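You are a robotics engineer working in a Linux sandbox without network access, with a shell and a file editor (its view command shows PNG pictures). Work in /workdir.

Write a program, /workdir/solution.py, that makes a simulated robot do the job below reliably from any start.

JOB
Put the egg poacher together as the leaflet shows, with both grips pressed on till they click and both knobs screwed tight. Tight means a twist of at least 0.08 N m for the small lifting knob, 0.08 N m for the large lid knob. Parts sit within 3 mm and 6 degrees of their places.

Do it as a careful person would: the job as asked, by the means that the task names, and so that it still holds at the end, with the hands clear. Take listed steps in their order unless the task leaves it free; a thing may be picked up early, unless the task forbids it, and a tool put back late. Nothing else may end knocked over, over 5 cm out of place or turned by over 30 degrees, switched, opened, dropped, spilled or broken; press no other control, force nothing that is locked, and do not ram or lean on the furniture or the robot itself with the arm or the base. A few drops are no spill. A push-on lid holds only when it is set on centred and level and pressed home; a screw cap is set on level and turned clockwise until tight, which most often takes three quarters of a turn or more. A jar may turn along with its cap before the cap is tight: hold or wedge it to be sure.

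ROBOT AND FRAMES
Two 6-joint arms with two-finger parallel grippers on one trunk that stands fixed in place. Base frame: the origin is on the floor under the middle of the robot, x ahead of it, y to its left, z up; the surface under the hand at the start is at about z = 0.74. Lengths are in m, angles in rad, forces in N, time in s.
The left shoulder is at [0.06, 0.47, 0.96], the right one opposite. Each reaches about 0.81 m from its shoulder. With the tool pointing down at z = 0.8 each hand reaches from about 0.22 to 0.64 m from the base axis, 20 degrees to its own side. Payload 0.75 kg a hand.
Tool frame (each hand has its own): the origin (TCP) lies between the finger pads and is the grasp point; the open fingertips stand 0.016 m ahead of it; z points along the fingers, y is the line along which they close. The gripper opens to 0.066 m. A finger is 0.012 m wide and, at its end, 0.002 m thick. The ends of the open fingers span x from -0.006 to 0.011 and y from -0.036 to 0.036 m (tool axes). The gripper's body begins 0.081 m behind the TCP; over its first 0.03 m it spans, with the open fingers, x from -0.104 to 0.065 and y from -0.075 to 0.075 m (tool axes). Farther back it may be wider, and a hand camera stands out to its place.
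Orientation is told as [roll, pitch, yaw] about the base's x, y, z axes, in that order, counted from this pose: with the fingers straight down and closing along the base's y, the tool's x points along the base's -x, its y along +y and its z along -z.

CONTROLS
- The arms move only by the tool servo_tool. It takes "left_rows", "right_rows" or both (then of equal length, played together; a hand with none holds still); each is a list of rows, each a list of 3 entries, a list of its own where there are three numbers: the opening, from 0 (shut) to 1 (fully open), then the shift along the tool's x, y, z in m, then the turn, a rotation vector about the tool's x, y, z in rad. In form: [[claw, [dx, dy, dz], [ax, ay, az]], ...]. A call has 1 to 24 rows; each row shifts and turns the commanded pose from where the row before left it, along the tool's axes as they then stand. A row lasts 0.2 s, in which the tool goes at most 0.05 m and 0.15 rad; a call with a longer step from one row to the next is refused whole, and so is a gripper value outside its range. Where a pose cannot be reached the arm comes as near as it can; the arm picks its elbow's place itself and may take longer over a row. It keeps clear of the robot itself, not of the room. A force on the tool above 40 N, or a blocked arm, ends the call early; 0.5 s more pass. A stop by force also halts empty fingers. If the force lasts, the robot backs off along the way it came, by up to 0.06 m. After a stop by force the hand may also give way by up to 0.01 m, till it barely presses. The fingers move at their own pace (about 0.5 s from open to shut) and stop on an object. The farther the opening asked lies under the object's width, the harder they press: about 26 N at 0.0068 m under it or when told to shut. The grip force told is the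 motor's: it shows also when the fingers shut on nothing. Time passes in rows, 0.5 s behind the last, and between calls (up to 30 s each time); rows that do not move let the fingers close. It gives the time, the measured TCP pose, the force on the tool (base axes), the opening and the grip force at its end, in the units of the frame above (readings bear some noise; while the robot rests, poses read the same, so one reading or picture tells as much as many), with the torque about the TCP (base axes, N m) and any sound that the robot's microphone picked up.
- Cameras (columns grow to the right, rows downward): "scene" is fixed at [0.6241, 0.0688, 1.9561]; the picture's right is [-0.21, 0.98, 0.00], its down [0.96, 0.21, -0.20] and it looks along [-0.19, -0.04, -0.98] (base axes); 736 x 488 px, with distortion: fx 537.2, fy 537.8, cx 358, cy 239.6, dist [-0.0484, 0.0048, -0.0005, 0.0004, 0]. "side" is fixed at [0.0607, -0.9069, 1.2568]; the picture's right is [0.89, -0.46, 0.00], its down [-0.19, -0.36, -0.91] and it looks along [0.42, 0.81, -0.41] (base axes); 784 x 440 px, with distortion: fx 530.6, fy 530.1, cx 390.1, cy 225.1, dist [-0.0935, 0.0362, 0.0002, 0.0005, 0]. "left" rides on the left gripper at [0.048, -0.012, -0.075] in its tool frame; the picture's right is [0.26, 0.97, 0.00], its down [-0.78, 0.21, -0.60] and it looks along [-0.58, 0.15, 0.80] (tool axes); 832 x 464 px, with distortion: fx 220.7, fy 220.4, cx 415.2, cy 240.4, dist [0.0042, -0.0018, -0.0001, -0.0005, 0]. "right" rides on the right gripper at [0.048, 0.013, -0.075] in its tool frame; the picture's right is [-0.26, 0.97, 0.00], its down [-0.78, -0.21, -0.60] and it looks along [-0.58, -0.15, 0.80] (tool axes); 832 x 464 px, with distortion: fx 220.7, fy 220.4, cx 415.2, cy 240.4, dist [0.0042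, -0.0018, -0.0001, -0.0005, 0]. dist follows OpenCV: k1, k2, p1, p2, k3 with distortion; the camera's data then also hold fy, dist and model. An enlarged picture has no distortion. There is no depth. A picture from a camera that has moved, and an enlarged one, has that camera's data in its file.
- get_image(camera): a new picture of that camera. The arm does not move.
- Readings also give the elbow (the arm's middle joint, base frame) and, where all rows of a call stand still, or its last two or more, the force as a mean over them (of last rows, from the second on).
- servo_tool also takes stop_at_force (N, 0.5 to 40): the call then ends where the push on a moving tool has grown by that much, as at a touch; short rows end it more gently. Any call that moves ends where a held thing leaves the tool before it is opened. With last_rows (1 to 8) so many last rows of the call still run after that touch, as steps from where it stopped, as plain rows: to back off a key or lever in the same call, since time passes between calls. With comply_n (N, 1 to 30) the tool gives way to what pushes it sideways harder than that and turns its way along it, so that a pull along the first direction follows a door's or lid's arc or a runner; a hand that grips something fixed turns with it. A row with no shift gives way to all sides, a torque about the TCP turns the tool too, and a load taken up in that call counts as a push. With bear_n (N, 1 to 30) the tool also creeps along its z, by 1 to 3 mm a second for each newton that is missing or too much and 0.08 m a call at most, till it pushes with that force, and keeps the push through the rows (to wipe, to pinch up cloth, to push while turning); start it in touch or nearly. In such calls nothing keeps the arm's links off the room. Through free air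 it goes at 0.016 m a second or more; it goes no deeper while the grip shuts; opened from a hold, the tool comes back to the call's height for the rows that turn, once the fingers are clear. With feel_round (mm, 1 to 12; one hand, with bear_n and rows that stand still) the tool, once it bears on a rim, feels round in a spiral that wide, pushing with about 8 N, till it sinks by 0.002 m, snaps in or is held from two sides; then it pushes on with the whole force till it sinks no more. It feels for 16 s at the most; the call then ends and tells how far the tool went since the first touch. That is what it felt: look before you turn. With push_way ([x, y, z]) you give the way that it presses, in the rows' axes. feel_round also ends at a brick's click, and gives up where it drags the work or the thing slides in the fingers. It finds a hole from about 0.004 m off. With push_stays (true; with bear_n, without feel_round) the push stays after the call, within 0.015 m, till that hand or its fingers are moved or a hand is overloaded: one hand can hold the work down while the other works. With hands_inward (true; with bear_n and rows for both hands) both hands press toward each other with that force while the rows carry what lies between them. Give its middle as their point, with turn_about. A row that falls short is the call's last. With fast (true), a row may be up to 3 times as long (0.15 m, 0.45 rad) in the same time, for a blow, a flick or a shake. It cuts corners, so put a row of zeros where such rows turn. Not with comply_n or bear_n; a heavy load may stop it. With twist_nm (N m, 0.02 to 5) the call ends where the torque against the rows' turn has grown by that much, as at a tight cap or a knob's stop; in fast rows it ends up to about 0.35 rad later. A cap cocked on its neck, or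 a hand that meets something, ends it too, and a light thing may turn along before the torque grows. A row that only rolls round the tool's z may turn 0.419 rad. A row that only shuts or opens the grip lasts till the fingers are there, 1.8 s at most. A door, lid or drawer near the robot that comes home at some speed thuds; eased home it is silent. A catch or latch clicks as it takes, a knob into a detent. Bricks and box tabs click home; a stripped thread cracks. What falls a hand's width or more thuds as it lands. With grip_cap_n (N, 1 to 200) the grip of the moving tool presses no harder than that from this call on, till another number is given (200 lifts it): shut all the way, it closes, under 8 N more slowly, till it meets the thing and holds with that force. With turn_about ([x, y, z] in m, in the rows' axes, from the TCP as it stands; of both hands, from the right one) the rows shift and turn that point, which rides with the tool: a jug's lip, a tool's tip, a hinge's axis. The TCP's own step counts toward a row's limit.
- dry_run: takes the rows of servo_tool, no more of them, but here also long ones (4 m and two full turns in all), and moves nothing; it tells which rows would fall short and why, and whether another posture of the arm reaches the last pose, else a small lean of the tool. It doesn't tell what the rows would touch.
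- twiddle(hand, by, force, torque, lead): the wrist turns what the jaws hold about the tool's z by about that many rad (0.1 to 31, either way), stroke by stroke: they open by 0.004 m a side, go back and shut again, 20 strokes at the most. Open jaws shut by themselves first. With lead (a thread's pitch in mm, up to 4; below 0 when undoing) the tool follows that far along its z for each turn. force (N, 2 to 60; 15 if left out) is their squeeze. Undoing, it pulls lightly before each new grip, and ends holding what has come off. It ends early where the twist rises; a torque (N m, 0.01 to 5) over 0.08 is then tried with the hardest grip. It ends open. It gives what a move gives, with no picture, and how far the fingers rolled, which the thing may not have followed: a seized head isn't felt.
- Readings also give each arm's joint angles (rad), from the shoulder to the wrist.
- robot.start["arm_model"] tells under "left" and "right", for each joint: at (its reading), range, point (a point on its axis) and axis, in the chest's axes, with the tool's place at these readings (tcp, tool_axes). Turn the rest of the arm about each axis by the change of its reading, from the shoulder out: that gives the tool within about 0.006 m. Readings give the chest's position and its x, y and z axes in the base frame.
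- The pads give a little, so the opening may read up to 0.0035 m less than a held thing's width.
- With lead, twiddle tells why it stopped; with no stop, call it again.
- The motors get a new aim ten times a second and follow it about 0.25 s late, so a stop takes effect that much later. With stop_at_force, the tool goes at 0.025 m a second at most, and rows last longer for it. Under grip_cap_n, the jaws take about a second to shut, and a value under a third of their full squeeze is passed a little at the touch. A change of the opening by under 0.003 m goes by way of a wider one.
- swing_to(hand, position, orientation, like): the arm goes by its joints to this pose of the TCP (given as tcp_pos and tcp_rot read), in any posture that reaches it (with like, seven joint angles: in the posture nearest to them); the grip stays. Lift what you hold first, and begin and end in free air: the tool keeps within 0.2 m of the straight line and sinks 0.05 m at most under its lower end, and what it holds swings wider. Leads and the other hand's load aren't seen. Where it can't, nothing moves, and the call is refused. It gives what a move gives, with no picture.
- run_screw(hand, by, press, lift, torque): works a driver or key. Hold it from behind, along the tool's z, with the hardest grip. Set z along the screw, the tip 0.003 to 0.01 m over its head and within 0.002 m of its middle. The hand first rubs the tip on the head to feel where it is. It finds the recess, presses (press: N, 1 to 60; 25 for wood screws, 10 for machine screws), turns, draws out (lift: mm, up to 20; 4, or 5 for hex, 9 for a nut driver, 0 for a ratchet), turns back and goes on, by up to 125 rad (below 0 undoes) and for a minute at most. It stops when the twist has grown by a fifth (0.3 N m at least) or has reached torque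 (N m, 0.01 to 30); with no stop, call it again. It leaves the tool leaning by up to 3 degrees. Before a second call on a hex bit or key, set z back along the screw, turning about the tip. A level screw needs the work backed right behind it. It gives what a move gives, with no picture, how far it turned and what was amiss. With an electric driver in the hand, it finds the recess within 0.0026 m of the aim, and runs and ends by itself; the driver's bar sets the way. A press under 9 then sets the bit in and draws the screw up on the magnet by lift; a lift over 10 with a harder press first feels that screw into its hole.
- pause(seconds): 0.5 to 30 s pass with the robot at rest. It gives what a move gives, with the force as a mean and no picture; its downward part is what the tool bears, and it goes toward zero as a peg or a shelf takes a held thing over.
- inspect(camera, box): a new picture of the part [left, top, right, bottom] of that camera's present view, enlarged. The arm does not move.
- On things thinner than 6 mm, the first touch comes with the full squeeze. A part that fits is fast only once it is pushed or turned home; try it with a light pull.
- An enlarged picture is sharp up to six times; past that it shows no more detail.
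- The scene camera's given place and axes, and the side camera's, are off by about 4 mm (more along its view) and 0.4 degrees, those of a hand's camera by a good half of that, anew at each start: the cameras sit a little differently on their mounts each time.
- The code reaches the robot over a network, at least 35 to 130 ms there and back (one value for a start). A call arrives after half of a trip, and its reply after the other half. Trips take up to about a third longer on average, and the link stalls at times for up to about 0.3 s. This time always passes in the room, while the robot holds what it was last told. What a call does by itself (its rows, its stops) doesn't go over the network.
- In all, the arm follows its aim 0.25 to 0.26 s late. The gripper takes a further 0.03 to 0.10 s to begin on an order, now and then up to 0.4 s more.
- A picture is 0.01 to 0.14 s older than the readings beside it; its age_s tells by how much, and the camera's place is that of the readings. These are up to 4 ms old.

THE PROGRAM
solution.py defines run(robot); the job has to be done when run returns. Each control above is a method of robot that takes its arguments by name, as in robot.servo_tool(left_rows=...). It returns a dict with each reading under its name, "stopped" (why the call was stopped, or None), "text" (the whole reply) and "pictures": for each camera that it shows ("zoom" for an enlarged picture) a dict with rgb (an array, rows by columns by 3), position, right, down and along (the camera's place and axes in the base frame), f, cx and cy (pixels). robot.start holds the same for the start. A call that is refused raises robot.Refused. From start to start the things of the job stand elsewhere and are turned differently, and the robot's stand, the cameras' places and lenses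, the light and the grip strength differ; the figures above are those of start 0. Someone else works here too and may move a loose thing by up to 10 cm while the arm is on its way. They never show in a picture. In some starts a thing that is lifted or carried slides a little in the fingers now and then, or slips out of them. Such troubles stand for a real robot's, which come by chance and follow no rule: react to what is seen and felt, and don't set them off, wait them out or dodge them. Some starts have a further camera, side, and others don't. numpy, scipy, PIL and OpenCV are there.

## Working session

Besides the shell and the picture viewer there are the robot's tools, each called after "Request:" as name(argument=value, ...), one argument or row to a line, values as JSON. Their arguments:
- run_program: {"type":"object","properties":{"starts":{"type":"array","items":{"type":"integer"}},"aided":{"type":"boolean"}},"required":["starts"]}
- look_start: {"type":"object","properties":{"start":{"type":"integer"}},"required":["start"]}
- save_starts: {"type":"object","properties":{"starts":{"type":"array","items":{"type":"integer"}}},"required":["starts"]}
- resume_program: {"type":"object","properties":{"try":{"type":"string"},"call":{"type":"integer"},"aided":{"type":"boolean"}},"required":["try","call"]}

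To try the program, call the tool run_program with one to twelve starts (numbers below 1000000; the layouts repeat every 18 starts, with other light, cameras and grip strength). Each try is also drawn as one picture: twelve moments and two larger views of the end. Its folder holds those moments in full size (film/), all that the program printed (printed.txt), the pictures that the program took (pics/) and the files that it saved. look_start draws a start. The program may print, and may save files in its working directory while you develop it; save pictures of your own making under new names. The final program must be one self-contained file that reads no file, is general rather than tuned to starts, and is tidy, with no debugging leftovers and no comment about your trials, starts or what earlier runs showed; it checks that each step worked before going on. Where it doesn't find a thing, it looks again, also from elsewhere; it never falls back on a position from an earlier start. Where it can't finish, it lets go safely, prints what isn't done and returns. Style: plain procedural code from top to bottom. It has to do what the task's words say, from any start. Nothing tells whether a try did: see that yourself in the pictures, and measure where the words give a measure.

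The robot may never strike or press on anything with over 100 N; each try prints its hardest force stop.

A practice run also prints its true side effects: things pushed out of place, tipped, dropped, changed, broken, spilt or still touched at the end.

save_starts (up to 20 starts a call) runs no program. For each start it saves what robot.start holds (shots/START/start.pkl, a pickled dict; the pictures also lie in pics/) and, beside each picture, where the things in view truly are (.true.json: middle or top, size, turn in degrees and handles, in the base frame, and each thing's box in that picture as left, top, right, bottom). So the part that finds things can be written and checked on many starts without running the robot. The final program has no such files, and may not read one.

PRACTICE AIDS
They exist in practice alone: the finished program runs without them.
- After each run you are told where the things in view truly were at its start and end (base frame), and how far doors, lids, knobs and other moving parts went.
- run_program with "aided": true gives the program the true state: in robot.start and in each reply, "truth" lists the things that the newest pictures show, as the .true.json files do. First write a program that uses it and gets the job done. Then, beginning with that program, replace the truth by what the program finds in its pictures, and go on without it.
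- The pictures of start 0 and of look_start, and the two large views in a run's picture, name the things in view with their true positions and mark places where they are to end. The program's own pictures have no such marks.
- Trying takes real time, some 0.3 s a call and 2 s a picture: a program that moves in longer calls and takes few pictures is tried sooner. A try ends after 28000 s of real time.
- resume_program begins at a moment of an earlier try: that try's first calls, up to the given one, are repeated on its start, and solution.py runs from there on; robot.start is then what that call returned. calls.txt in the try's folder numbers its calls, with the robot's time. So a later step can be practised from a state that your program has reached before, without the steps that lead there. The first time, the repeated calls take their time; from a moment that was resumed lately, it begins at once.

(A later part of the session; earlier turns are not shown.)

View /workdir/v/m_scene0.png

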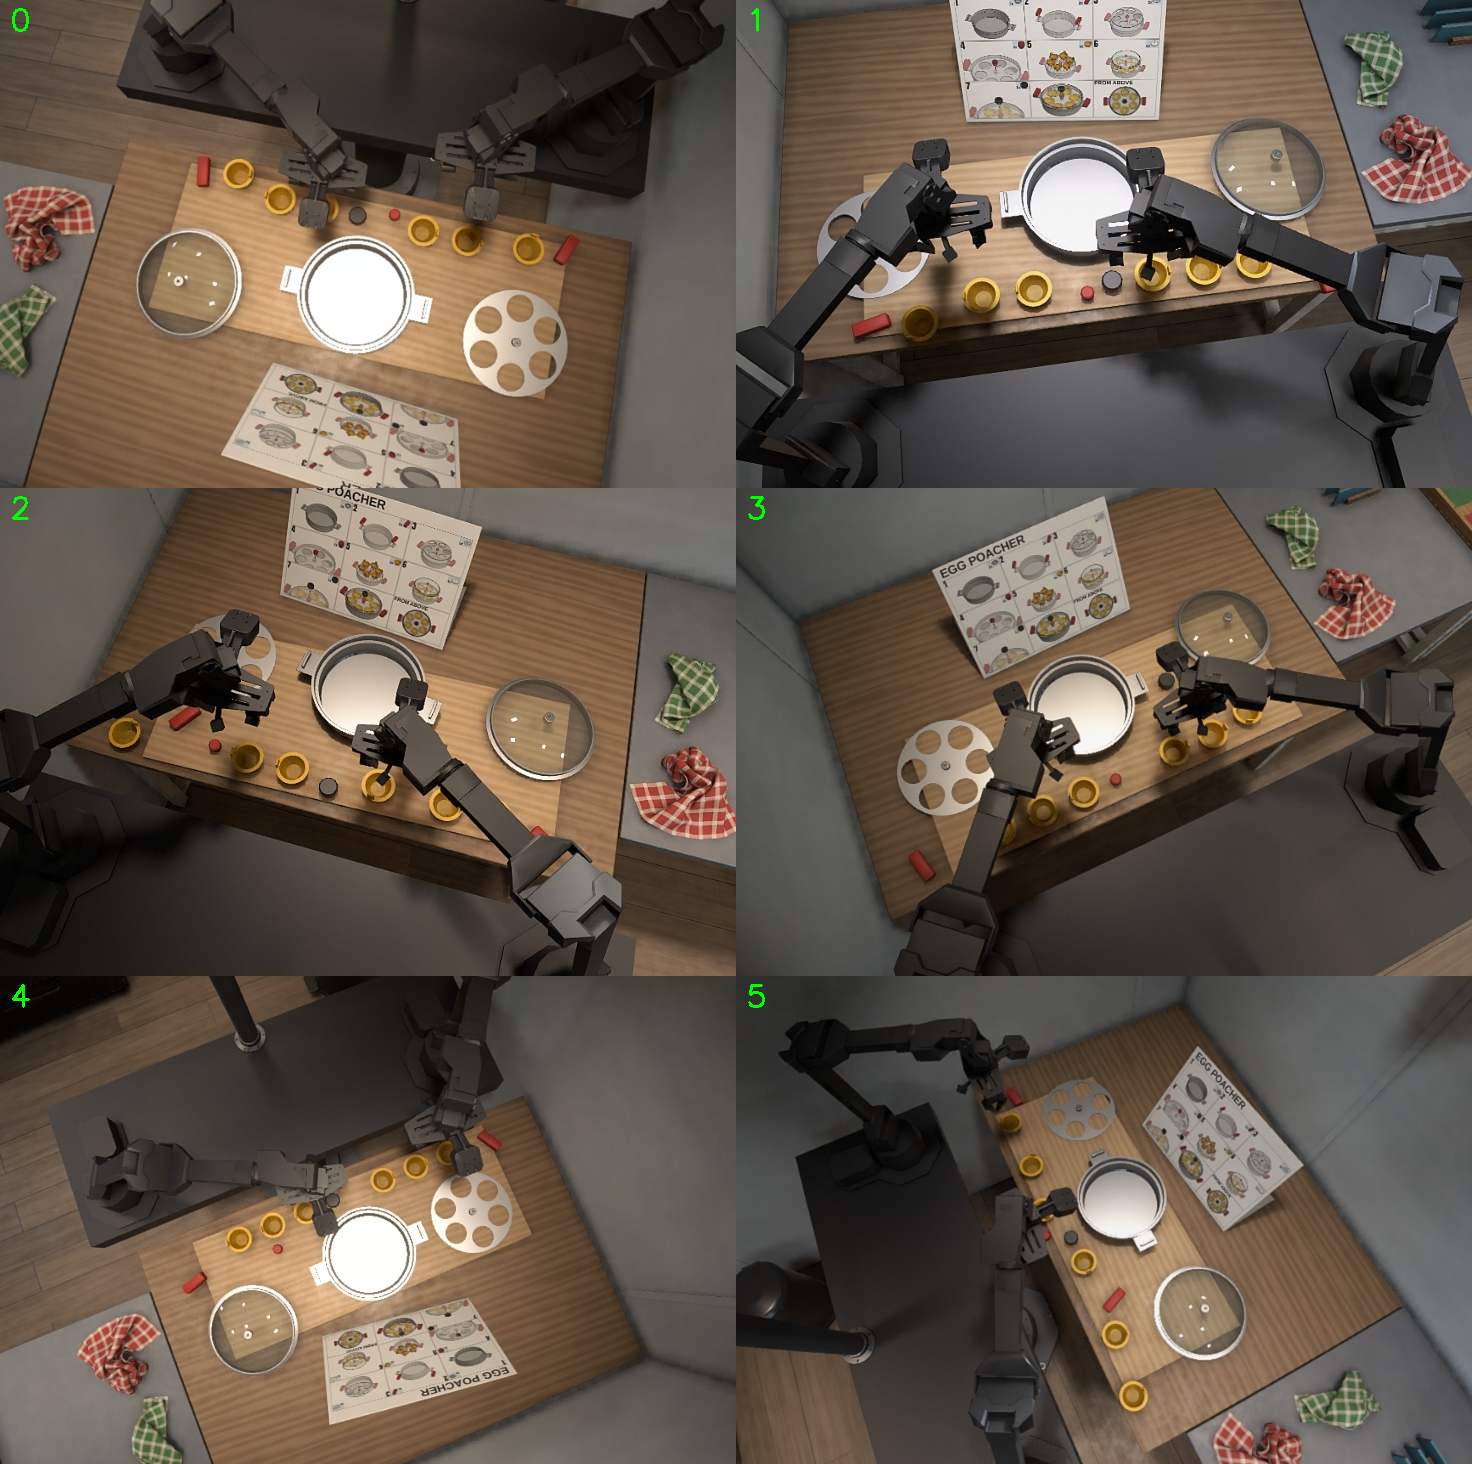

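View /workdir/v/m_scene1.png

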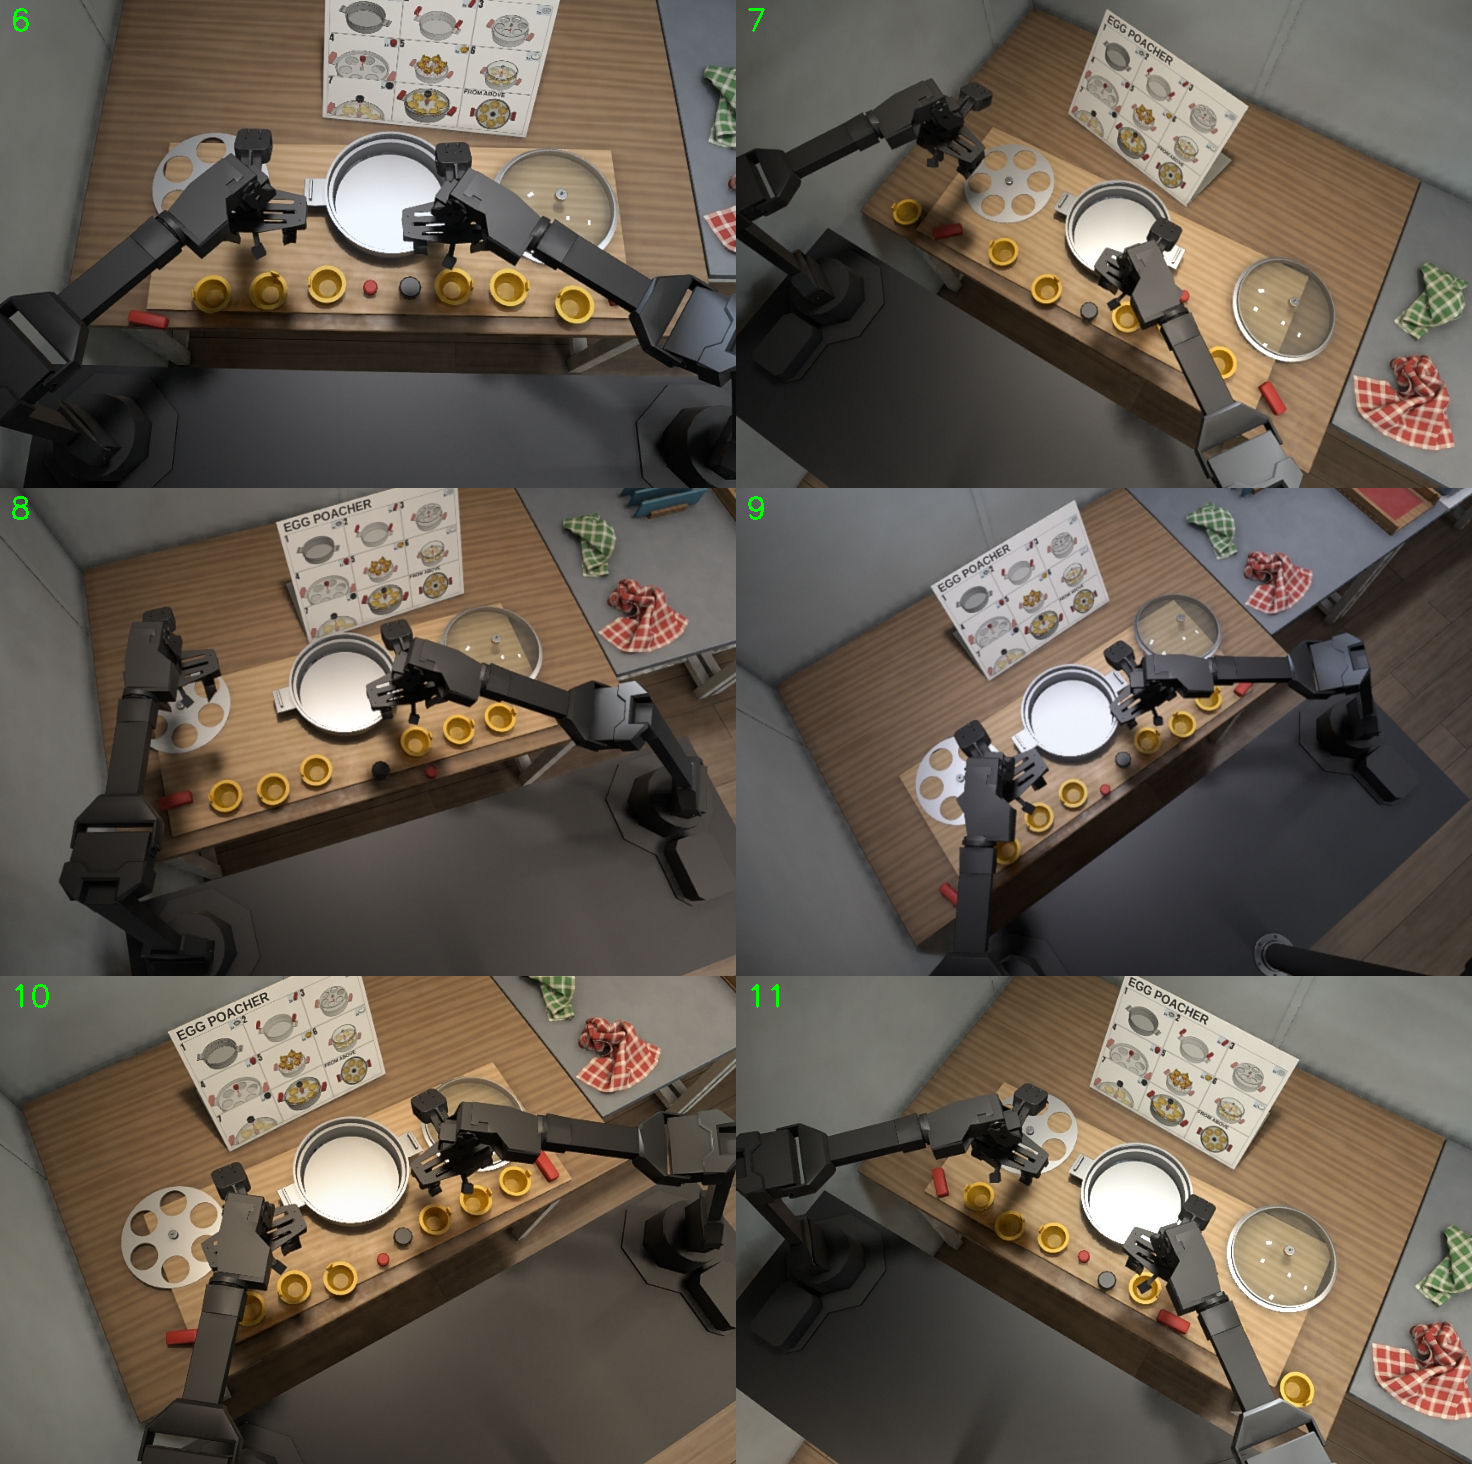

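View /workdir/v/m_scene2.png

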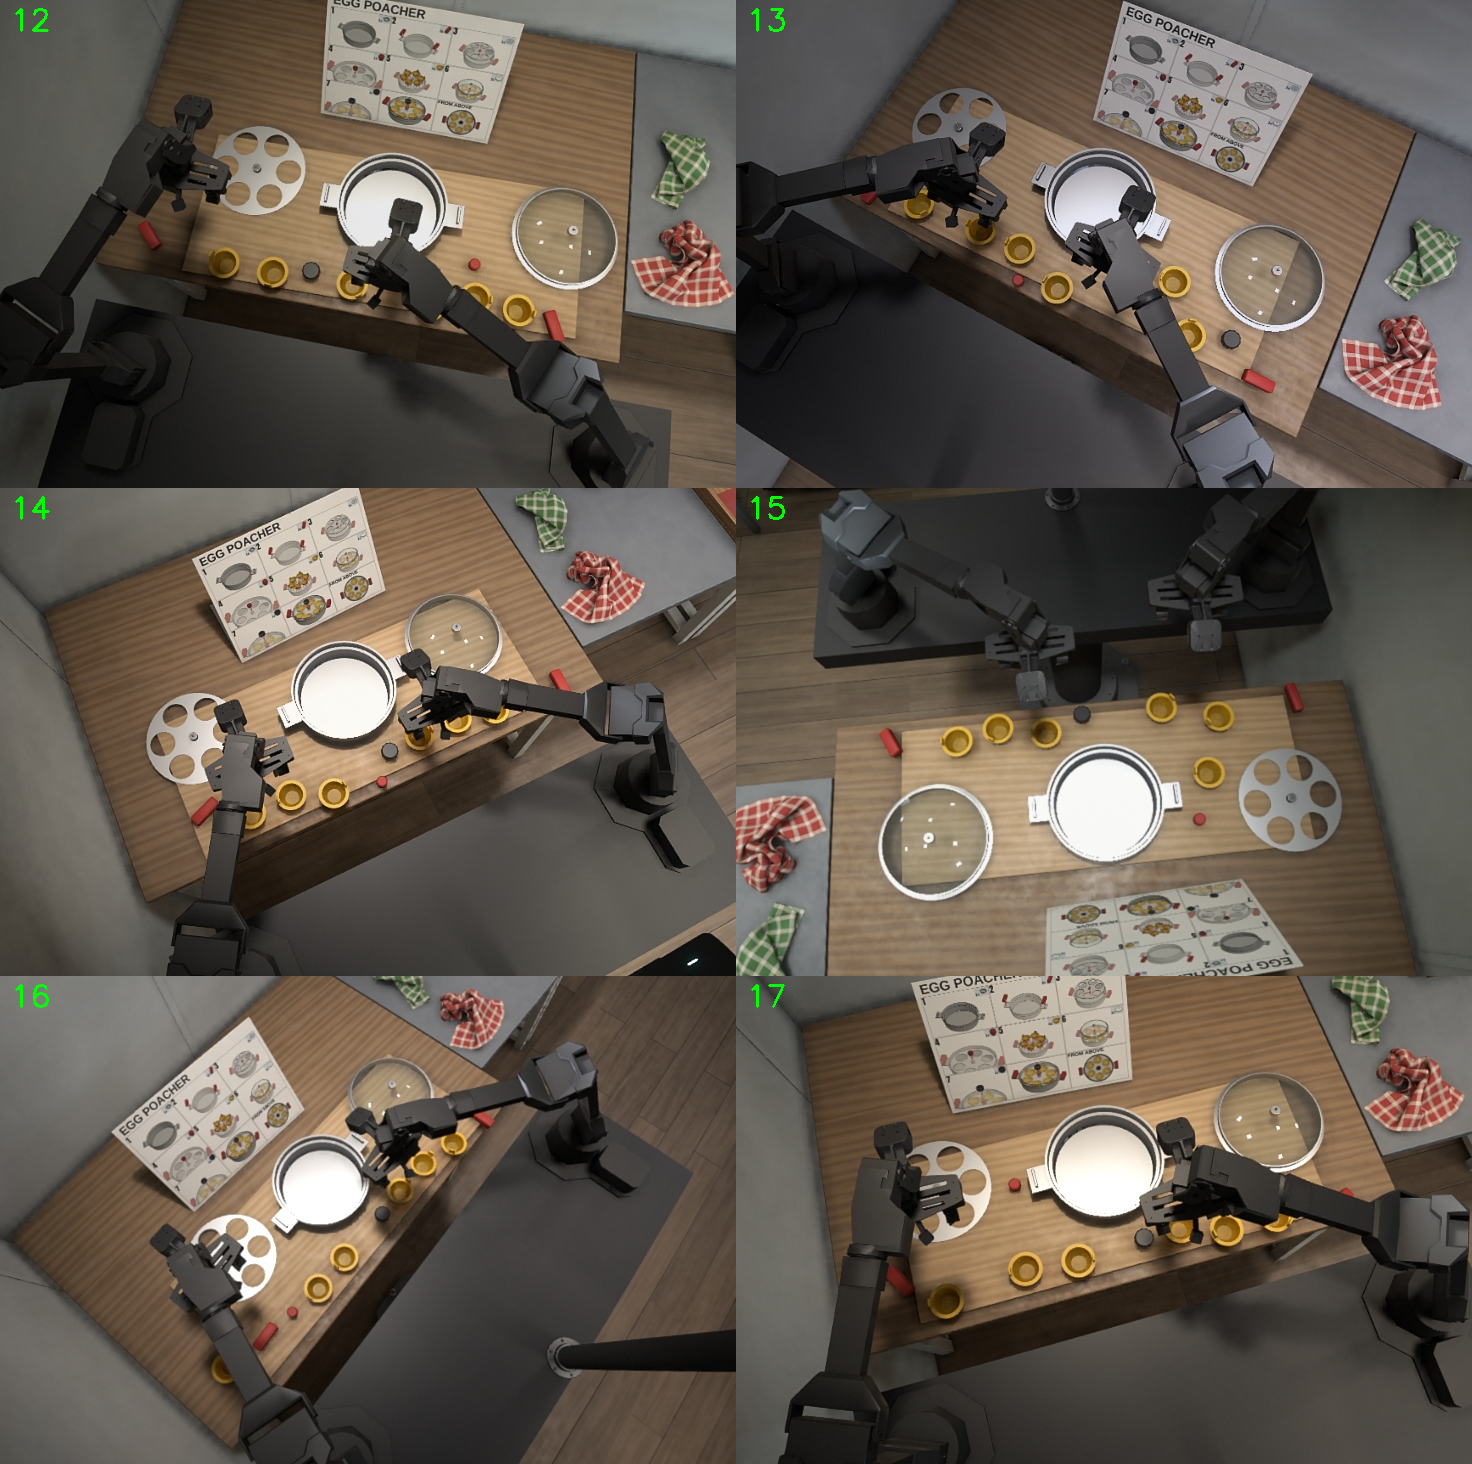

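```bash
cd /workdir; python3 -c "
import json,glob,pickle
for s in range(18):
    T={}
    for f in glob.glob(f'shots/{s}/pics/*.true.json'):
        for t in json.load(open(f))['things']: T[(t['name'],tuple(t['centre']))]=t
    d=pickle.load(open(f'shots/{s}/start.pkl','rb'))
    print('---',s,d['left_tcp_pos'],d['right_tcp_pos'],d['chest position'])
    ab={'poaching pan':'PAN','cup plate':'PLATE','poaching cup':'cup','poacher lid':'LID','pan grip':'grip','small lifting knob':'sk','large lid knob':'lk','long beech board':'BOARD'}
    print('; '.join('%s %.3f %.3f %d'%(ab.get(t['name'],t['name']),*t['centre'][:2],t['yaw']) for t in sorted(T.values(),key=lambda t:(t['size'][0]<0.1,t['centre'][1]))))
    if s==0: S0={t['name']:(t['size'],t['foot_top_z']) for t in T.values()}
    print([ (t['name'],t['size'],t['foot_top_z']) for t in T.values() if S0.get(t['name'])!=(t['size'],t['foot_top_z'])])
"
```

```text
--- 0 [0.2984, 0.1921, 1.0829] [0.3452, -0.0653, 0.9756] [0.0001, -0.0, 0.9599]
LID 0.576 -0.344 -1; PAN 0.523 0.033 -91; BOARD 0.478 0.033 -91; PLATE 0.550 0.397 91; grip 0.317 -0.375 -78; cup 0.309 -0.289 94; cup 0.347 -0.180 -91; cup 0.348 -0.080 -91; lk 0.347 -0.001 -91; sk 0.326 0.080 55; cup 0.351 0.150 89; cup 0.353 0.250 89; cup 0.343 0.387 170; grip 0.324 0.476 -113
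[]
--- 1 [0.3515, 0.2272, 1.0301] [0.2797, -0.0695, 1.0651] [-0.0001, -0.0001, 0.9601]
LID 0.538 -0.396 -20; PAN 0.508 0.005 -90; BOARD 0.463 0.006 -90; PLATE 0.483 0.431 87; grip 0.272 -0.474 -174; cup 0.332 -0.308 -90; cup 0.333 -0.208 -90; cup 0.334 -0.108 -90; lk 0.332 -0.029 -90; sk 0.316 0.021 178; cup 0.336 0.122 90; cup 0.336 0.222 90; cup 0.298 0.341 153; grip 0.310 0.437 13
[('poacher lid', [0.248, 0.248, 0.07], [0.734, 0.84]), ('pan grip', [0.026, 0.07, 0.022], [0.74, 0.762])]
--- 2 [0.3103, 0.1705, 1.108] [0.3363, -0.1049, 0.9778] [-0.0001, 0.0002, 0.96]
LID 0.581 -0.385 116; BOARD 0.469 0.002 -88; PAN 0.554 0.006 82; PLATE 0.562 0.350 94; grip 0.327 -0.431 -33; cup 0.350 -0.316 -88; cup 0.347 -0.216 -88; cup 0.349 -0.071 165; lk 0.319 0.029 58; cup 0.338 0.114 92; cup 0.335 0.214 92; sk 0.344 0.293 74; grip 0.391 0.383 55; cup 0.319 0.497 -32
[('poaching cup', [0.07, 0.067, 0.048], [0.74, 0.788]), ('poacher lid', [0.248, 0.248, 0.07], [0.736, 0.835])]
--- 3 [0.3606, 0.2117, 1.0389] [0.3413, -0.0845, 0.9769] [0.0001, -0.0, 0.96]
LID 0.587 -0.364 -104; BOARD 0.470 0.025 -90; PAN 0.528 0.062 -93; PLATE 0.537 0.404 104; grip 0.355 -0.480 140; cup 0.358 -0.294 153; cup 0.342 -0.190 -90; lk 0.510 -0.157 93; cup 0.342 -0.090 -90; sk 0.340 0.061 -90; cup 0.342 0.140 90; cup 0.342 0.240 90; cup 0.342 0.340 90; grip 0.346 0.530 -75
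[('poacher lid', [0.248, 0.248, 0.07], [0.735, 0.835]), ('pan grip', [0.026, 0.07, 0.022], [0.74, 0.762]), ('pan grip', [0.026, 0.07, 0.022], [0.74, 0.762])]
--- 4 [0.3073, 0.285, 1.1073] [0.2861, 0.0205, 0.9749] [0.0, 0.0, 0.9599]
LID 0.547 -0.298 -91; PAN 0.473 0.077 -90; BOARD 0.428 0.077 -90; PLATE 0.475 0.392 -90; grip 0.363 -0.402 -165; cup 0.300 -0.238 -90; sk 0.365 -0.151 -115; cup 0.300 -0.138 -90; cup 0.300 -0.038 -90; lk 0.298 0.041 -90; cup 0.300 0.192 90; cup 0.299 0.292 90; cup 0.299 0.392 90; grip 0.307 0.522 -60
[('poacher lid', [0.248, 0.248, 0.07], [0.734, 0.836]), ('pan grip', [0.026, 0.07, 0.022], [0.74, 0.776])]
--- 5 [0.3398, 0.3351, 1.0835] [0.2873, -0.0172, 1.0526] [0.0002, 0.0001, 0.9602]
LID 0.614 -0.295 173; PAN 0.565 0.075 -90; BOARD 0.520 0.075 -90; PLATE 0.595 0.424 87; cup 0.355 -0.401 0; cup 0.382 -0.250 -17; grip 0.420 -0.167 112; cup 0.392 -0.040 -90; lk 0.390 0.039 -90; sk 0.329 0.080 -102; cup 0.353 0.148 -88; cup 0.378 0.292 56; cup 0.378 0.458 151; grip 0.427 0.563 7
[('poaching cup', [0.07, 0.067, 0.048], [0.74, 0.788]), ('poacher lid', [0.248, 0.248, 0.07], [0.752, 0.822]), ('pan grip', [0.026, 0.07, 0.022], [0.74, 0.762]), ('small lifting knob', [0.026, 0.026, 0.026], [0.74, 0.766])]
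--- 6 [0.348, 0.2316, 1.0031] [0.3467, -0.0579, 0.9754] [-0.0, -0.0, 0.9598]
LID 0.515 -0.293 -90; PAN 0.515 0.025 -90; BOARD 0.470 0.025 -90; PLATE 0.550 0.379 155; grip 0.336 -0.412 14; cup 0.312 -0.307 56; cup 0.342 -0.190 -90; cup 0.342 -0.090 -90; lk 0.340 -0.011 -90; sk 0.340 0.061 -90; cup 0.342 0.140 90; cup 0.327 0.245 -21; cup 0.319 0.347 101; grip 0.274 0.466 -69
[('poacher lid', [0.248, 0.248, 0.07], [0.752, 0.822]), ('pan grip', [0.026, 0.07, 0.022], [0.74, 0.766])]
--- 7 [0.3827, 0.3172, 1.0504] [0.3353, -0.1087, 1.0063] [0.0, -0.0001, 0.96]
LID 0.568 -0.400 92; BOARD 0.484 0.024 -88; PAN 0.529 0.025 -88; PLATE 0.522 0.340 -88; grip 0.364 -0.452 152; cup 0.372 -0.319 85; cup 0.397 -0.190 177; sk 0.470 -0.182 49; cup 0.359 -0.095 -88; lk 0.329 -0.013 113; cup 0.324 0.097 -17; cup 0.349 0.235 92; grip 0.329 0.389 43; cup 0.319 0.507 106
[('poaching cup', [0.07, 0.067, 0.048], [0.74, 0.788]), ('poacher lid', [0.248, 0.248, 0.07], [0.736, 0.836]), ('pan grip', [0.026, 0.07, 0.022], [0.74, 0.777])]
--- 8 [0.4633, 0.3631, 1.0292] [0.3506, -0.0199, 0.9961] [-0.0001, 0.0, 0.96]
LID 0.529 -0.309 -1; PAN 0.524 0.062 -90; BOARD 0.479 0.062 -90; PLATE 0.599 0.440 86; grip 0.314 -0.406 131; cup 0.351 -0.253 -90; cup 0.351 -0.153 -90; sk 0.278 -0.066 89; cup 0.351 -0.053 -90; lk 0.312 0.042 43; cup 0.351 0.177 90; cup 0.337 0.276 106; cup 0.351 0.377 90; grip 0.377 0.487 178
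[('poacher lid', [0.248, 0.248, 0.07], [0.752, 0.822]), ('pan grip', [0.026, 0.07, 0.022], [0.74, 0.777]), ('small lifting knob', [0.026, 0.026, 0.026], [0.74, 0.766])]
--- 9 [0.3334, 0.2539, 1.0881] [0.3457, -0.0658, 1.0035] [-0.0001, -0.0, 0.96]
LID 0.552 -0.375 159; PAN 0.510 0.019 -90; BOARD 0.465 0.020 -90; PLATE 0.539 0.341 -18; grip 0.309 -0.407 -169; cup 0.335 -0.295 -90; cup 0.319 -0.194 -1; cup 0.337 -0.095 -90; lk 0.335 -0.016 -90; sk 0.301 0.066 -82; cup 0.338 0.135 90; cup 0.339 0.235 90; cup 0.321 0.340 -19; grip 0.309 0.502 105
[('poacher lid', [0.248, 0.248, 0.07], [0.734, 0.838]), ('pan grip', [0.026, 0.07, 0.022], [0.74, 0.766])]
--- 10 [0.3608, 0.2621, 1.029] [0.3425, -0.079, 1.0054] [-0.0001, 0.0001, 0.9599]
LID 0.511 -0.297 -92; PAN 0.522 0.021 -92; BOARD 0.477 0.023 -92; PLATE 0.587 0.421 -50; grip 0.338 -0.378 -92; cup 0.338 -0.288 -92; cup 0.341 -0.188 -92; cup 0.345 -0.088 -92; lk 0.346 -0.009 -92; sk 0.323 0.052 -26; cup 0.329 0.150 18; cup 0.357 0.242 88; cup 0.360 0.342 88; grip 0.376 0.486 157
[('poacher lid', [0.248, 0.248, 0.07], [0.752, 0.822]), ('pan grip', [0.026, 0.07, 0.022], [0.74, 0.782])]
--- 11 [0.3678, 0.1984, 1.0235] [0.3275, -0.1305, 1.009] [0.0001, -0.0, 0.9599]
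LID 0.578 -0.343 7; BOARD 0.483 0.005 -89; PAN 0.528 0.006 -89; PLATE 0.561 0.317 -9; cup 0.329 -0.483 -123; cup 0.358 -0.311 -89; grip 0.326 -0.198 3; cup 0.356 -0.111 -89; lk 0.330 -0.032 -59; sk 0.352 0.040 -89; cup 0.354 0.119 91; cup 0.329 0.217 -32; cup 0.351 0.319 91; grip 0.338 0.424 137
[('poaching cup', [0.07, 0.067, 0.048], [0.74, 0.788]), ('poacher lid', [0.248, 0.248, 0.07], [0.752, 0.822])]
--- 12 [0.3621, 0.354, 1.1077] [0.2873, 0.0018, 1.0324] [0.0, -0.0001, 0.9598]
LID 0.528 -0.382 92; PAN 0.512 0.025 -89; BOARD 0.467 0.025 -89; PLATE 0.559 0.359 6; grip 0.315 -0.373 114; cup 0.334 -0.289 -99; cup 0.342 -0.192 -89; sk 0.420 -0.181 68; cup 0.310 -0.096 -3; cup 0.323 0.080 -143; lk 0.335 0.176 -80; cup 0.315 0.259 176; cup 0.315 0.371 67; grip 0.351 0.568 135
[('poacher lid', [0.248, 0.248, 0.07], [0.752, 0.822]), ('pan grip', [0.026, 0.07, 0.022], [0.74, 0.762])]
--- 13 [0.313, 0.1653, 1.0455] [0.3387, -0.099, 1.0304] [-0.0, -0.0001, 0.9601]
LID 0.557 -0.395 -84; BOARD 0.478 0.017 -88; PAN 0.523 0.018 -88; PLATE 0.544 0.419 77; grip 0.333 -0.461 -177; lk 0.383 -0.372 96; cup 0.348 -0.288 16; cup 0.439 -0.210 102; cup 0.307 0.011 86; sk 0.284 0.099 110; cup 0.346 0.127 92; cup 0.342 0.227 92; cup 0.329 0.386 -119; grip 0.313 0.513 -99
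[('poacher lid', [0.248, 0.248, 0.07], [0.752, 0.822]), ('pan grip', [0.026, 0.07, 0.022], [0.74, 0.762]), ('pan grip', [0.026, 0.07, 0.022], [0.74, 0.776]), ('small lifting knob', [0.026, 0.026, 0.026], [0.74, 0.766])]
--- 14 [0.3779, 0.2883, 1.0554] [0.3444, -0.0724, 1.0005] [0.0001, 0.0002, 0.9601]
LID 0.594 -0.294 -171; PAN 0.565 0.025 -90; BOARD 0.520 0.025 -90; PLATE 0.628 0.394 -13; grip 0.370 -0.476 85; cup 0.373 -0.282 111; cup 0.392 -0.190 -90; cup 0.392 -0.090 -90; lk 0.390 -0.011 -90; sk 0.335 0.036 165; cup 0.354 0.150 -77; cup 0.392 0.240 90; cup 0.392 0.340 90; grip 0.446 0.433 -158
[('poacher lid', [0.248, 0.248, 0.07], [0.752, 0.822]), ('pan grip', [0.026, 0.07, 0.022], [0.74, 0.762]), ('small lifting knob', [0.026, 0.026, 0.026], [0.74, 0.766])]
--- 15 [0.3043, 0.1811, 1.0956] [0.3418, -0.0864, 1.0266] [0.0001, -0.0001, 0.9601]
LID 0.605 -0.347 -101; PAN 0.565 0.025 -90; BOARD 0.520 0.025 -90; PLATE 0.592 0.437 -178; grip 0.373 -0.447 -60; cup 0.392 -0.290 -90; cup 0.371 -0.197 -30; cup 0.392 -0.090 -90; lk 0.354 -0.005 14; cup 0.358 0.177 126; sk 0.618 0.225 -92; cup 0.519 0.260 -98; cup 0.392 0.304 -61; grip 0.356 0.497 -59
[('poacher lid', [0.248, 0.248, 0.07], [0.752, 0.822]), ('pan grip', [0.026, 0.07, 0.022], [0.74, 0.766]), ('pan grip', [0.026, 0.07, 0.022], [0.74, 0.775])]
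--- 16 [0.4599, 0.3447, 1.0109] [0.3468, -0.06, 0.9755] [0.0002, 0.0002, 0.96]
LID 0.537 -0.337 -179; PAN 0.511 0.002 -91; BOARD 0.466 0.003 -91; PLATE 0.571 0.297 91; grip 0.290 -0.434 -93; cup 0.305 -0.311 112; cup 0.335 -0.210 -91; cup 0.336 -0.110 -91; lk 0.336 -0.031 -91; cup 0.340 0.120 89; cup 0.342 0.220 89; sk 0.355 0.303 158; grip 0.370 0.388 -177; cup 0.394 0.501 -113
[('poaching cup', [0.07, 0.067, 0.048], [0.74, 0.788]), ('poacher lid', [0.248, 0.248, 0.07], [0.752, 0.822])]
--- 17 [0.3849, 0.3521, 1.0712] [0.2853, -0.0368, 1.0644] [-0.0001, -0.0001, 0.9598]
LID 0.527 -0.362 4; PAN 0.515 0.025 -90; BOARD 0.470 0.025 -90; PLATE 0.567 0.384 178; grip 0.308 -0.441 -155; cup 0.311 -0.288 -140; cup 0.310 -0.180 98; cup 0.342 -0.090 -90; lk 0.340 -0.011 -90; cup 0.330 0.132 -99; sk 0.528 0.220 166; cup 0.342 0.240 90; cup 0.321 0.408 86; grip 0.391 0.499 -58
[('poacher lid', [0.248, 0.248, 0.07], [0.752, 0.822]), ('pan grip', [0.026, 0.07, 0.022], [0.74, 0.775]), ('pan grip', [0.026, 0.07, 0.022], [0.74, 0.779])]
```

```bash
cd /workdir; cat > solution.py <<'E'
import pickle, numpy as np, cv2
def run(robot):
    for name,cam,box in [('l1','scene',[320,0,440,80]),('l2','scene',[430,0,560,80]),('l3','scene',[315,60,445,140]),('l4','scene',[425,60,555,140]),('pan','scene',[295,150,400,230])]:
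        r=robot.inspect(camera=cam,box=box)
        p=r['pictures']['zoom']; print(name,p['rgb'].shape,{k:v for k,v in p.items() if k!='rgb'})
        print(r['text'][:300], r.keys())
        cv2.imwrite(name+'.png',p['rgb'][:,:,::-1])
    print(robot.start.get('truth'))
    print([a for a in dir(robot)])
E
```

```text
(no output)
```

Request:
run_program(
  starts=[6],
  aided=true,
)

```text
start 6: the program ran to its end; ended at 0 s after 5 calls; force stops 0; side effects: none; picture: runs/002_start6/film.png
truly, at the start (base frame, m): poaching pan middle [0.515, 0.025, 0.784], turned -90.0 degrees; cup plate middle [0.55, 0.379, 0.764], turned 155.0 degrees; poaching cup middle [0.319, 0.347, 0.776], turned 101.0 degrees; poaching cup middle [0.327, 0.245, 0.776], turned -21.0 degrees; poaching cup middle [0.342, 0.14, 0.776], turned 90.0 degrees; poaching cup middle [0.342, -0.09, 0.776], turned -90.0 degrees; poaching cup middle [0.342, -0.19, 0.776], turned -90.0 degrees; poaching cup middle [0.312, -0.307, 0.776], turned 56.0 degrees; poacher lid middle [0.515, -0.293, 0.787], turned -90.0 degrees; pan grip middle [0.274, 0.466, 0.753], turned -69.0 degrees; pan grip middle [0.336, -0.412, 0.763], turned 14.0 degrees; small lifting knob middle [0.34, 0.061, 0.765], turned -90.0 degrees; large lid knob middle [0.34, -0.011, 0.766], turned -90.0 degrees; long beech board middle [0.47, 0.025, 0.746], turned -90.0 degrees
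truly, at the end (base frame, m): poaching pan middle [0.515, 0.025, 0.784], turned -90.0 degrees; cup plate middle [0.55, 0.379, 0.764], turned 155.0 degrees; poaching cup middle [0.319, 0.347, 0.776], turned 101.0 degrees; poaching cup middle [0.327, 0.245, 0.776], turned -21.0 degrees; poaching cup middle [0.342, 0.14, 0.776], turned 90.0 degrees; poaching cup middle [0.342, -0.09, 0.776], turned -90.0 degrees; poaching cup middle [0.342, -0.19, 0.776], turned -90.0 degrees; poaching cup middle [0.312, -0.307, 0.776], turned 56.0 degrees; poacher lid middle [0.515, -0.293, 0.787], turned -90.0 degrees; pan grip middle [0.274, 0.466, 0.753], turned -69.0 degrees; pan grip middle [0.336, -0.412, 0.763], turned 14.0 degrees; small lifting knob middle [0.34, 0.061, 0.765], turned -90.0 degrees; large lid knob middle [0.34, -0.011, 0.766], turned -90.0 degrees; long beech board middle [0.47, 0.025, 0.746], turned -90.0 degrees
x and cy of its own', 'truth', 'pictures'])
[{'name': 'poaching pan', 'centre': [0.515, 0.025, 0.784], 'size': [0.326, 0.248, 0.064], 'yaw': -90.0, 'tilt': 0, 'foot_top_z': [0.752, 0.816]}, {'name': 'cup plate', 'centre': [0.55, 0.379, 0.764], 'size': [0.231, 0.231, 0.025], 'yaw': 155.0, 'tilt': 0, 'foot_top_z': [0.752, 0.777]}, {'name': 'poaching cup', 'centre': [0.319, 0.347, 0.776], 'size': [0.07, 0.067, 0.048], 'yaw': 101.0, 'tilt': 0, 'foot_top_z': [0.752, 0.8]}, {'name': 'poaching cup', 'centre': [0.327, 0.245, 0.776], 'size': [0.07, 0.067, 0.048], 'yaw': -21.0, 'tilt': 0, 'foot_top_z': [0.752, 0.8]}, {'name': 'poaching cup', 'centre': [0.342, 0.14, 0.776], 'size': [0.07, 0.067, 0.048], 'yaw': 90.0, 'tilt': 0, 'foot_top_z': [0.752, 0.8]}, {'name': 'poaching cup', 'centre': [0.342, -0.09, 0.776], 'size': [0.07, 0.067, 0.048], 'yaw': -90.0, 'tilt':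 0, 'foot_top_z': [0.752, 0.8]}, {'name': 'poaching cup', 'centre': [0.342, -0.19, 0.776], 'size': [0.07, 0.067, 0.048], 'yaw': -90.0, 'tilt': 0, 'foot_top_z': [0.752, 0.8]}, {'name': 'poaching cup', 'centre': [0.312, -0.307, 0.776], 'size': [0.07, 0.067, 0.048], 'yaw': 56.0, 'tilt': 0, 'foot_top_z': [0.752, 0.8]}, {'name': 'poacher lid', 'centre': [0.515, -0.293, 0.787], 'size': [0.248, 0.248, 0.07], 'yaw': -90.0, 'tilt': 0, 'foot_top_z': [0.752, 0.822]}, {'name': 'pan grip', 'centre': [0.274, 0.466, 0.753], 'size': [0.026, 0.07, 0.022], 'yaw': -69.0, 'tilt': 90, 'foot_top_z': [0.74, 0.766]}, {'name': 'pan grip', 'centre': [0.336, -0.412, 0.763], 'size': [0.026, 0.07, 0.022], 'yaw': 14.0, 'tilt': 0, 'foot_top_z': [0.752, 0.774]}, {'name': 'small lifting knob', 'centre': [0.34, 0.061, 0.765], 'size': [0.026, 0.026, 0.026], 'yaw': -90.0, 'tilt': 0, 'foot_top_z': [0.752, 0.778]}, {'name': 'large lid knob', 'centre': [0.34, -0.011, 0.766], 'size': [0.04, 0.04, 0.028], 'yaw': -90.0, 'tilt': 0, 'foot_top_z': [0.752, 0.78]}, {'name': 'long beech board', 'centre': [0.47, 0.025, 0.746], 'size': [0.9, 0.35, 0.012], 'yaw': -90.0, 'tilt': 0, 'foot_top_z': [0.74, 0.752]}]
['Refused', '__class__', '__delattr__', '__dict__', '__dir__', '__doc__', '__eq__', '__firstlineno__', '__format__', '__ge__', '__getattr__', '__getattribute__', '__getstate__', '__gt__', '__hash__', '__init__', '__init_subclass__', '__le__', '__lt__', '__module__', '__ne__', '__new__', '__reduce__', '__reduce_ex__', '__repr__', '__setattr__', '__sizeof__', '__static_attributes__', '__str__', '__subclasshook__', '__weakref__', '_answer', '_n', 'start']
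```

```bash
cd /workdir/runs/002_start6; ls -R . | head -40; head -c 1500 printed.txt; cat calls.txt; python3 -c "
import cv2,numpy as np
ims=[cv2.resize(cv2.imread(f'l{i}.png'),(740,470)) for i in (1,2,3,4)]
cv2.imwrite('/workdir/v/a.png',np.vstack([np.hstack(ims[:2]),np.hstack(ims[2:])]))"
```

```text
.:
calls.txt
film
film.png
l1.png
l2.png
l3.png
l4.png
pan.png
pics
printed.txt
solution.py

./film:
00_0s.png
01_0s.png
02_0s.png
03_0s.png
04_0s.png
05_0s.png
06_0s.png
07_0s.png
08_0s.png
09_0s.png
10_0s.png
11_0s.png

./pics:
000_left.json
000_left.png
000_right.json
000_right.png
000_scene.json
000_scene.png
000_side.json
000_side.png
001_zoom.json
001_zoom.png
002_zoom.json
002_zoom.png
l1 (486, 736, 3) {'position': array([0.0145, 0.0746, 1.8749]), 'right': array([ 0.0269, -0.9996,  0.    ]), 'down': array([-0.9342, -0.0251, -0.3558]), 'along': array([ 0.3557,  0.0096, -0.9346]), 'f': 3802.2, 'cx': 235.1, 'cy': 1444.9, 'age_s': 0.09}
6.00 times; it has an f, cx and cy of its own dict_keys(['stopped', 'text', '6.00 times; it has an f, cx and cy of its own', 'truth', 'pictures'])
l2 (486, 736, 3) {'position': array([0.0145, 0.0746, 1.8749]), 'right': array([ 0.0269, -0.9996,  0.    ]), 'down': array([-0.9342, -0.0251, -0.3558]), 'along': array([ 0.3557,  0.0096, -0.9346]), 'f': 3536.5, 'cx': -402.7, 'cy': 1363.7, 'age_s': 0.093}
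5.58 times; it has an f, cx and cy of its own dict_keys(['stopped', 'text', '5.58 times; it has an f, cx and cy of its own', 'truth', 'pictures'])
l3 (486, 736, 3) {'position': array([0.0145, 0.0746, 1.8749]), 'right': array([ 0.0269, -0.9996,  0.    ]), 'down': array([-0.9342, -0.0251, -0.3558]), 'along': array([ 0.3557,  0.0096, -0.9346]), 'f': 3575.7, 'cx': 243.5, 'cy': 1031.6, 'age_s': 0.12}
5.64 times; it has an f, cx and cy of its own dict_keys(['stopped', 'text', '5.64 times; it has an f, cx and cy of its own', 'truth', 'pictures'])
l4 (486, 736, 3) {'position': array([0.0145, 0.0746, 1.8749]), 'right': array([ 0.0269, -0.9996,  0.    ]), 'down': array([-0.9342, -0.0251, -0.3558]), 'along': array([ 0.3557,  0.0096, -0.9346]), 'f': 3552.6, 'cx': -375.9, 'cy': 1028.4, 'age_s': 0.1}
5.60 times; it has an f, cx and cy of its own dic1 0.1 s inspect
2 0.1 s inspect
3 0.2 s inspect
4 0.3 s inspect
5 0.4 s inspect
```

View /workdir/v/a.png

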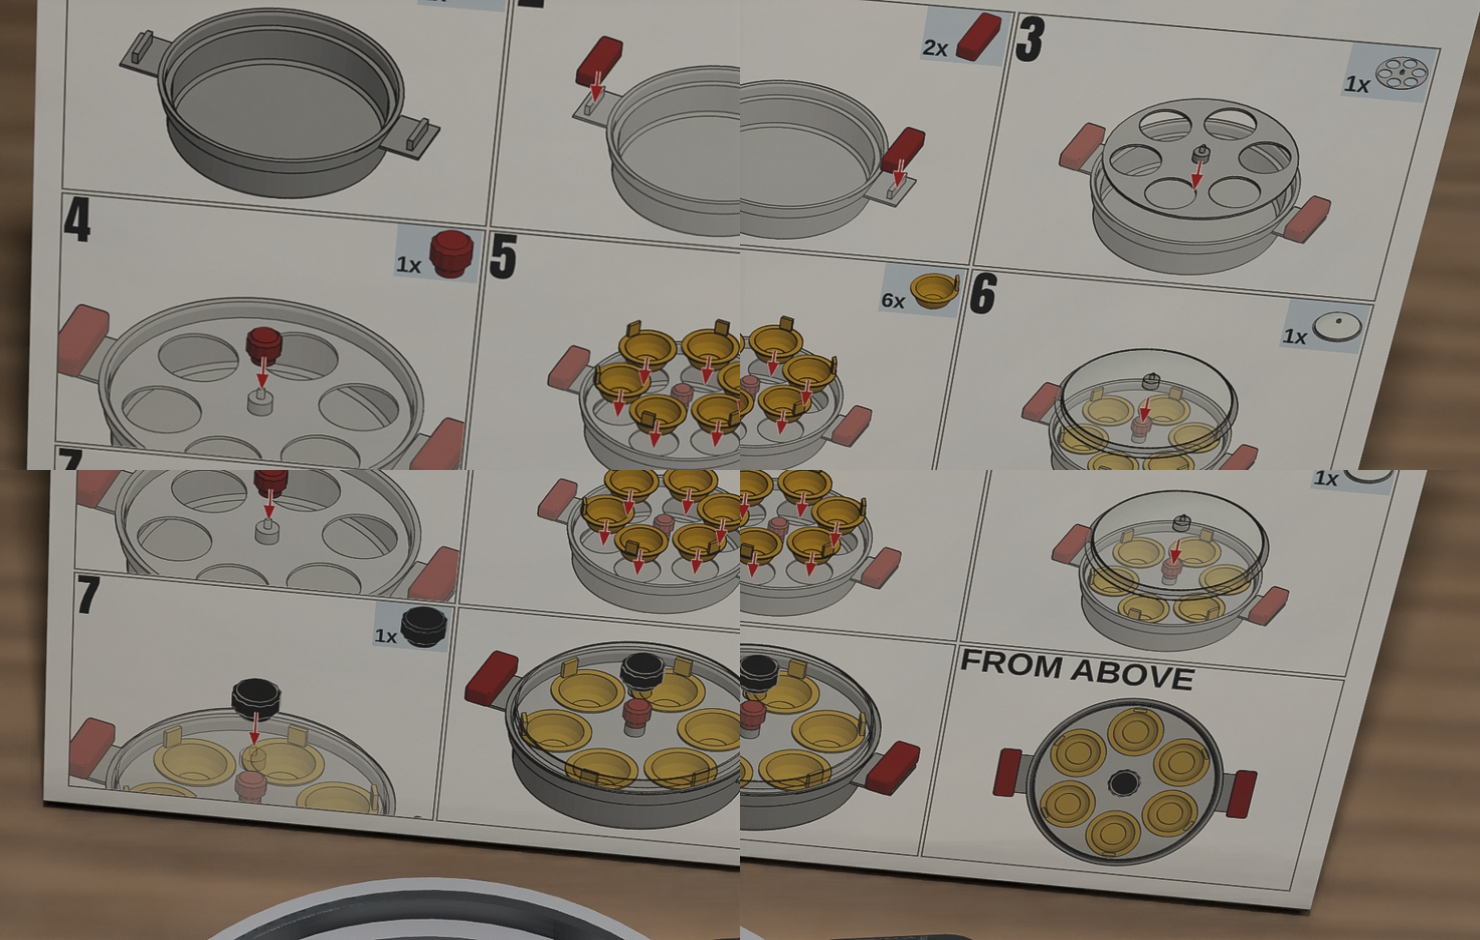

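```bash
cd /workdir
cat > xlib.py <<'E'
import pickle, time, numpy as np, cv2
from scipy.spatial.transform import Rotation as Rot
R0=np.diag([-1.,1,-1])
LOG=[]
S={}
def pose(r,h):
    return np.array(r[h+'_tcp_pos']), Rot.from_euler('xyz',r[h+'_tcp_rot']).as_matrix()@R0
def down(yaw=0,pitch=0,roll=0):
    return Rot.from_euler('xyz',[roll,pitch,yaw]).as_matrix()@R0
def init(robot):
    S['robot']=robot; S['r']=robot.start
    for h in('left','right'):
        S[h]=pose(robot.start,h); S[h+'g']=1.0
    log('start',robot.start)
def log(name,r,pics=True):
    r=dict(r)
    if not pics: r.pop('pictures',None)
    LOG.append((name,r,{h:S[h] for h in('left','right')}))
def rows(h,p,R,g,step=0.03,ang=0.14,hold=0):
    p0,Rc=S[h]; p=np.array(p,float)
    rv=Rot.from_matrix(Rc.T@R).as_rotvec()
    n=int(max(1,np.ceil(np.linalg.norm(p-p0)/step),np.ceil(np.linalg.norm(rv)/ang)))
    out=[]
    for i in range(n):
        Ri=Rc@Rot.from_rotvec(rv*i/n).as_matrix()
        out.append([g,(Ri.T@(p-p0)/n).tolist(),(rv/n).tolist()])
    S[h]=(p,R)
    return out+[[g,[0,0,0],[0,0,0]]]*hold
def move(h,p,R=None,g=None,name='',pics=False,step=0.03,ang=0.14,hold=0,**kw):
    if R is None: R=S[h][1]
    if g is None: g=S[h+'g']
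    S[h+'g']=g
    rs=rows(h,p,R,g,step,ang,hold)
    for i in range(0,len(rs),24):
        t=time.time()
        r=S['robot'].servo_tool(**{h+'_rows':rs[i:i+24]},**kw)
    S['r']=r
    pm,Rm=pose(r,h)
    print(name,h,'t',r['time_s'],'cmd',np.round(p,4),'err',np.round((pm-p)*1000,1),np.round(np.degrees(Rot.from_matrix(Rm@R.T).as_rotvec()),2),'F',r[h+'_force'],'w',r[h+'_grip_width'],r['stopped'],list(r.get('pictures',{})),'%.1f'%(time.time()-t))
    log(name,r,pics)
    return r
def snap(cam,name='',box=None):
    t=time.time()
    r=S['robot'].get_image(camera=cam) if box is None else S['robot'].inspect(camera=cam,box=[int(b) for b in box])
    r=dict(r); r['cam']=cam; r['last']={k:v for k,v in S['r'].items() if k!='pictures'}
    log(name,r)
    return r['pictures'][cam if box is None else 'zoom']
def proj(c,P):
    P=np.atleast_2d(P)-c['position']; z=P@c['along']; x=P@c['right']/z; y=P@c['down']/z
    if 'dist' in c:
        k1,k2,p1,p2,k3=c['dist']; r2=x*x+y*y; d=1+k1*r2+k2*r2*r2
        x,y=x*d+2*p1*x*y+p2*(r2+2*x*x), y*d+p1*(r2+2*y*y)+2*p2*x*y
    return np.stack([c['f']*x+c['cx'],c.get('fy',c['f'])*y+c['cy']],1)
def zoom(cam,P,name='',k=6):
    c=S['robot'].start['pictures'][cam]; H,W=c['rgb'].shape[:2]
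    u,v=proj(c,np.array(P,float))[0]; w,h=W/k/2,H/k/2
    u=np.clip(u,w,W-w); v=np.clip(v,h,H-h)
    return snap(cam,name,[u-w,v-h,u+w,v+h])
def save():
    pickle.dump(LOG,open('log.pkl','wb'))
E
cat xlib.py > solution.py; cat >> solution.py <<'E'
def run(robot):
    init(robot)
    import os; print(os.getcwd(), os.path.exists('/workdir/xlib.py'), os.cpu_count())
    try:
        r=move('left',[0.30,0.55,1.05],down(0),name='park')
        print(r['text'])
        move('right',[0.30,-0.55,1.05],down(0),name='park')
        for i in range(3): move('right',[0.30,-0.55,1.05],name='still')
        for d in (0.001,0.002,0.003,0.004,0.006,0.008,0.006,0.004,0.002,0,-0.002,-0.004): move('right',[0.30+d,-0.55,1.05],name='small')
        for d in (0.001,0.002,0.003,0.004,0.006,0.008,0.012,0.016,0.012,0.008,0.004,0.002,0,-0.002,-0.004): move('right',[0.296,-0.55,1.05+d],name='smallz')
        r=robot.get_image(camera='right'); print(r.keys(), r['text'])
        move('right',[0.15,-0.25,1.05],down(0),name='park')
        for i,t in enumerate(robot.start['truth']):
            for cam in('scene','side'):
                zoom(cam,t['centre'],'%s_%d_%s'%(t['name'],i,cam), 6 if t['size'][0]<0.1 else 3)
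        for cam in('scene','side'):
            zoom(cam,[0.565,0.075-0.145,0.8],'earR_'+cam)
            zoom(cam,[0.565,0.075+0.145,0.8],'earL_'+cam)
            zoom(cam,[0.614,-0.295,0.8],'lidstud_'+cam)
            zoom(cam,[0.595,0.424,0.77],'platestud_'+cam)
    finally: save()
E
```

```text
(no output)
```

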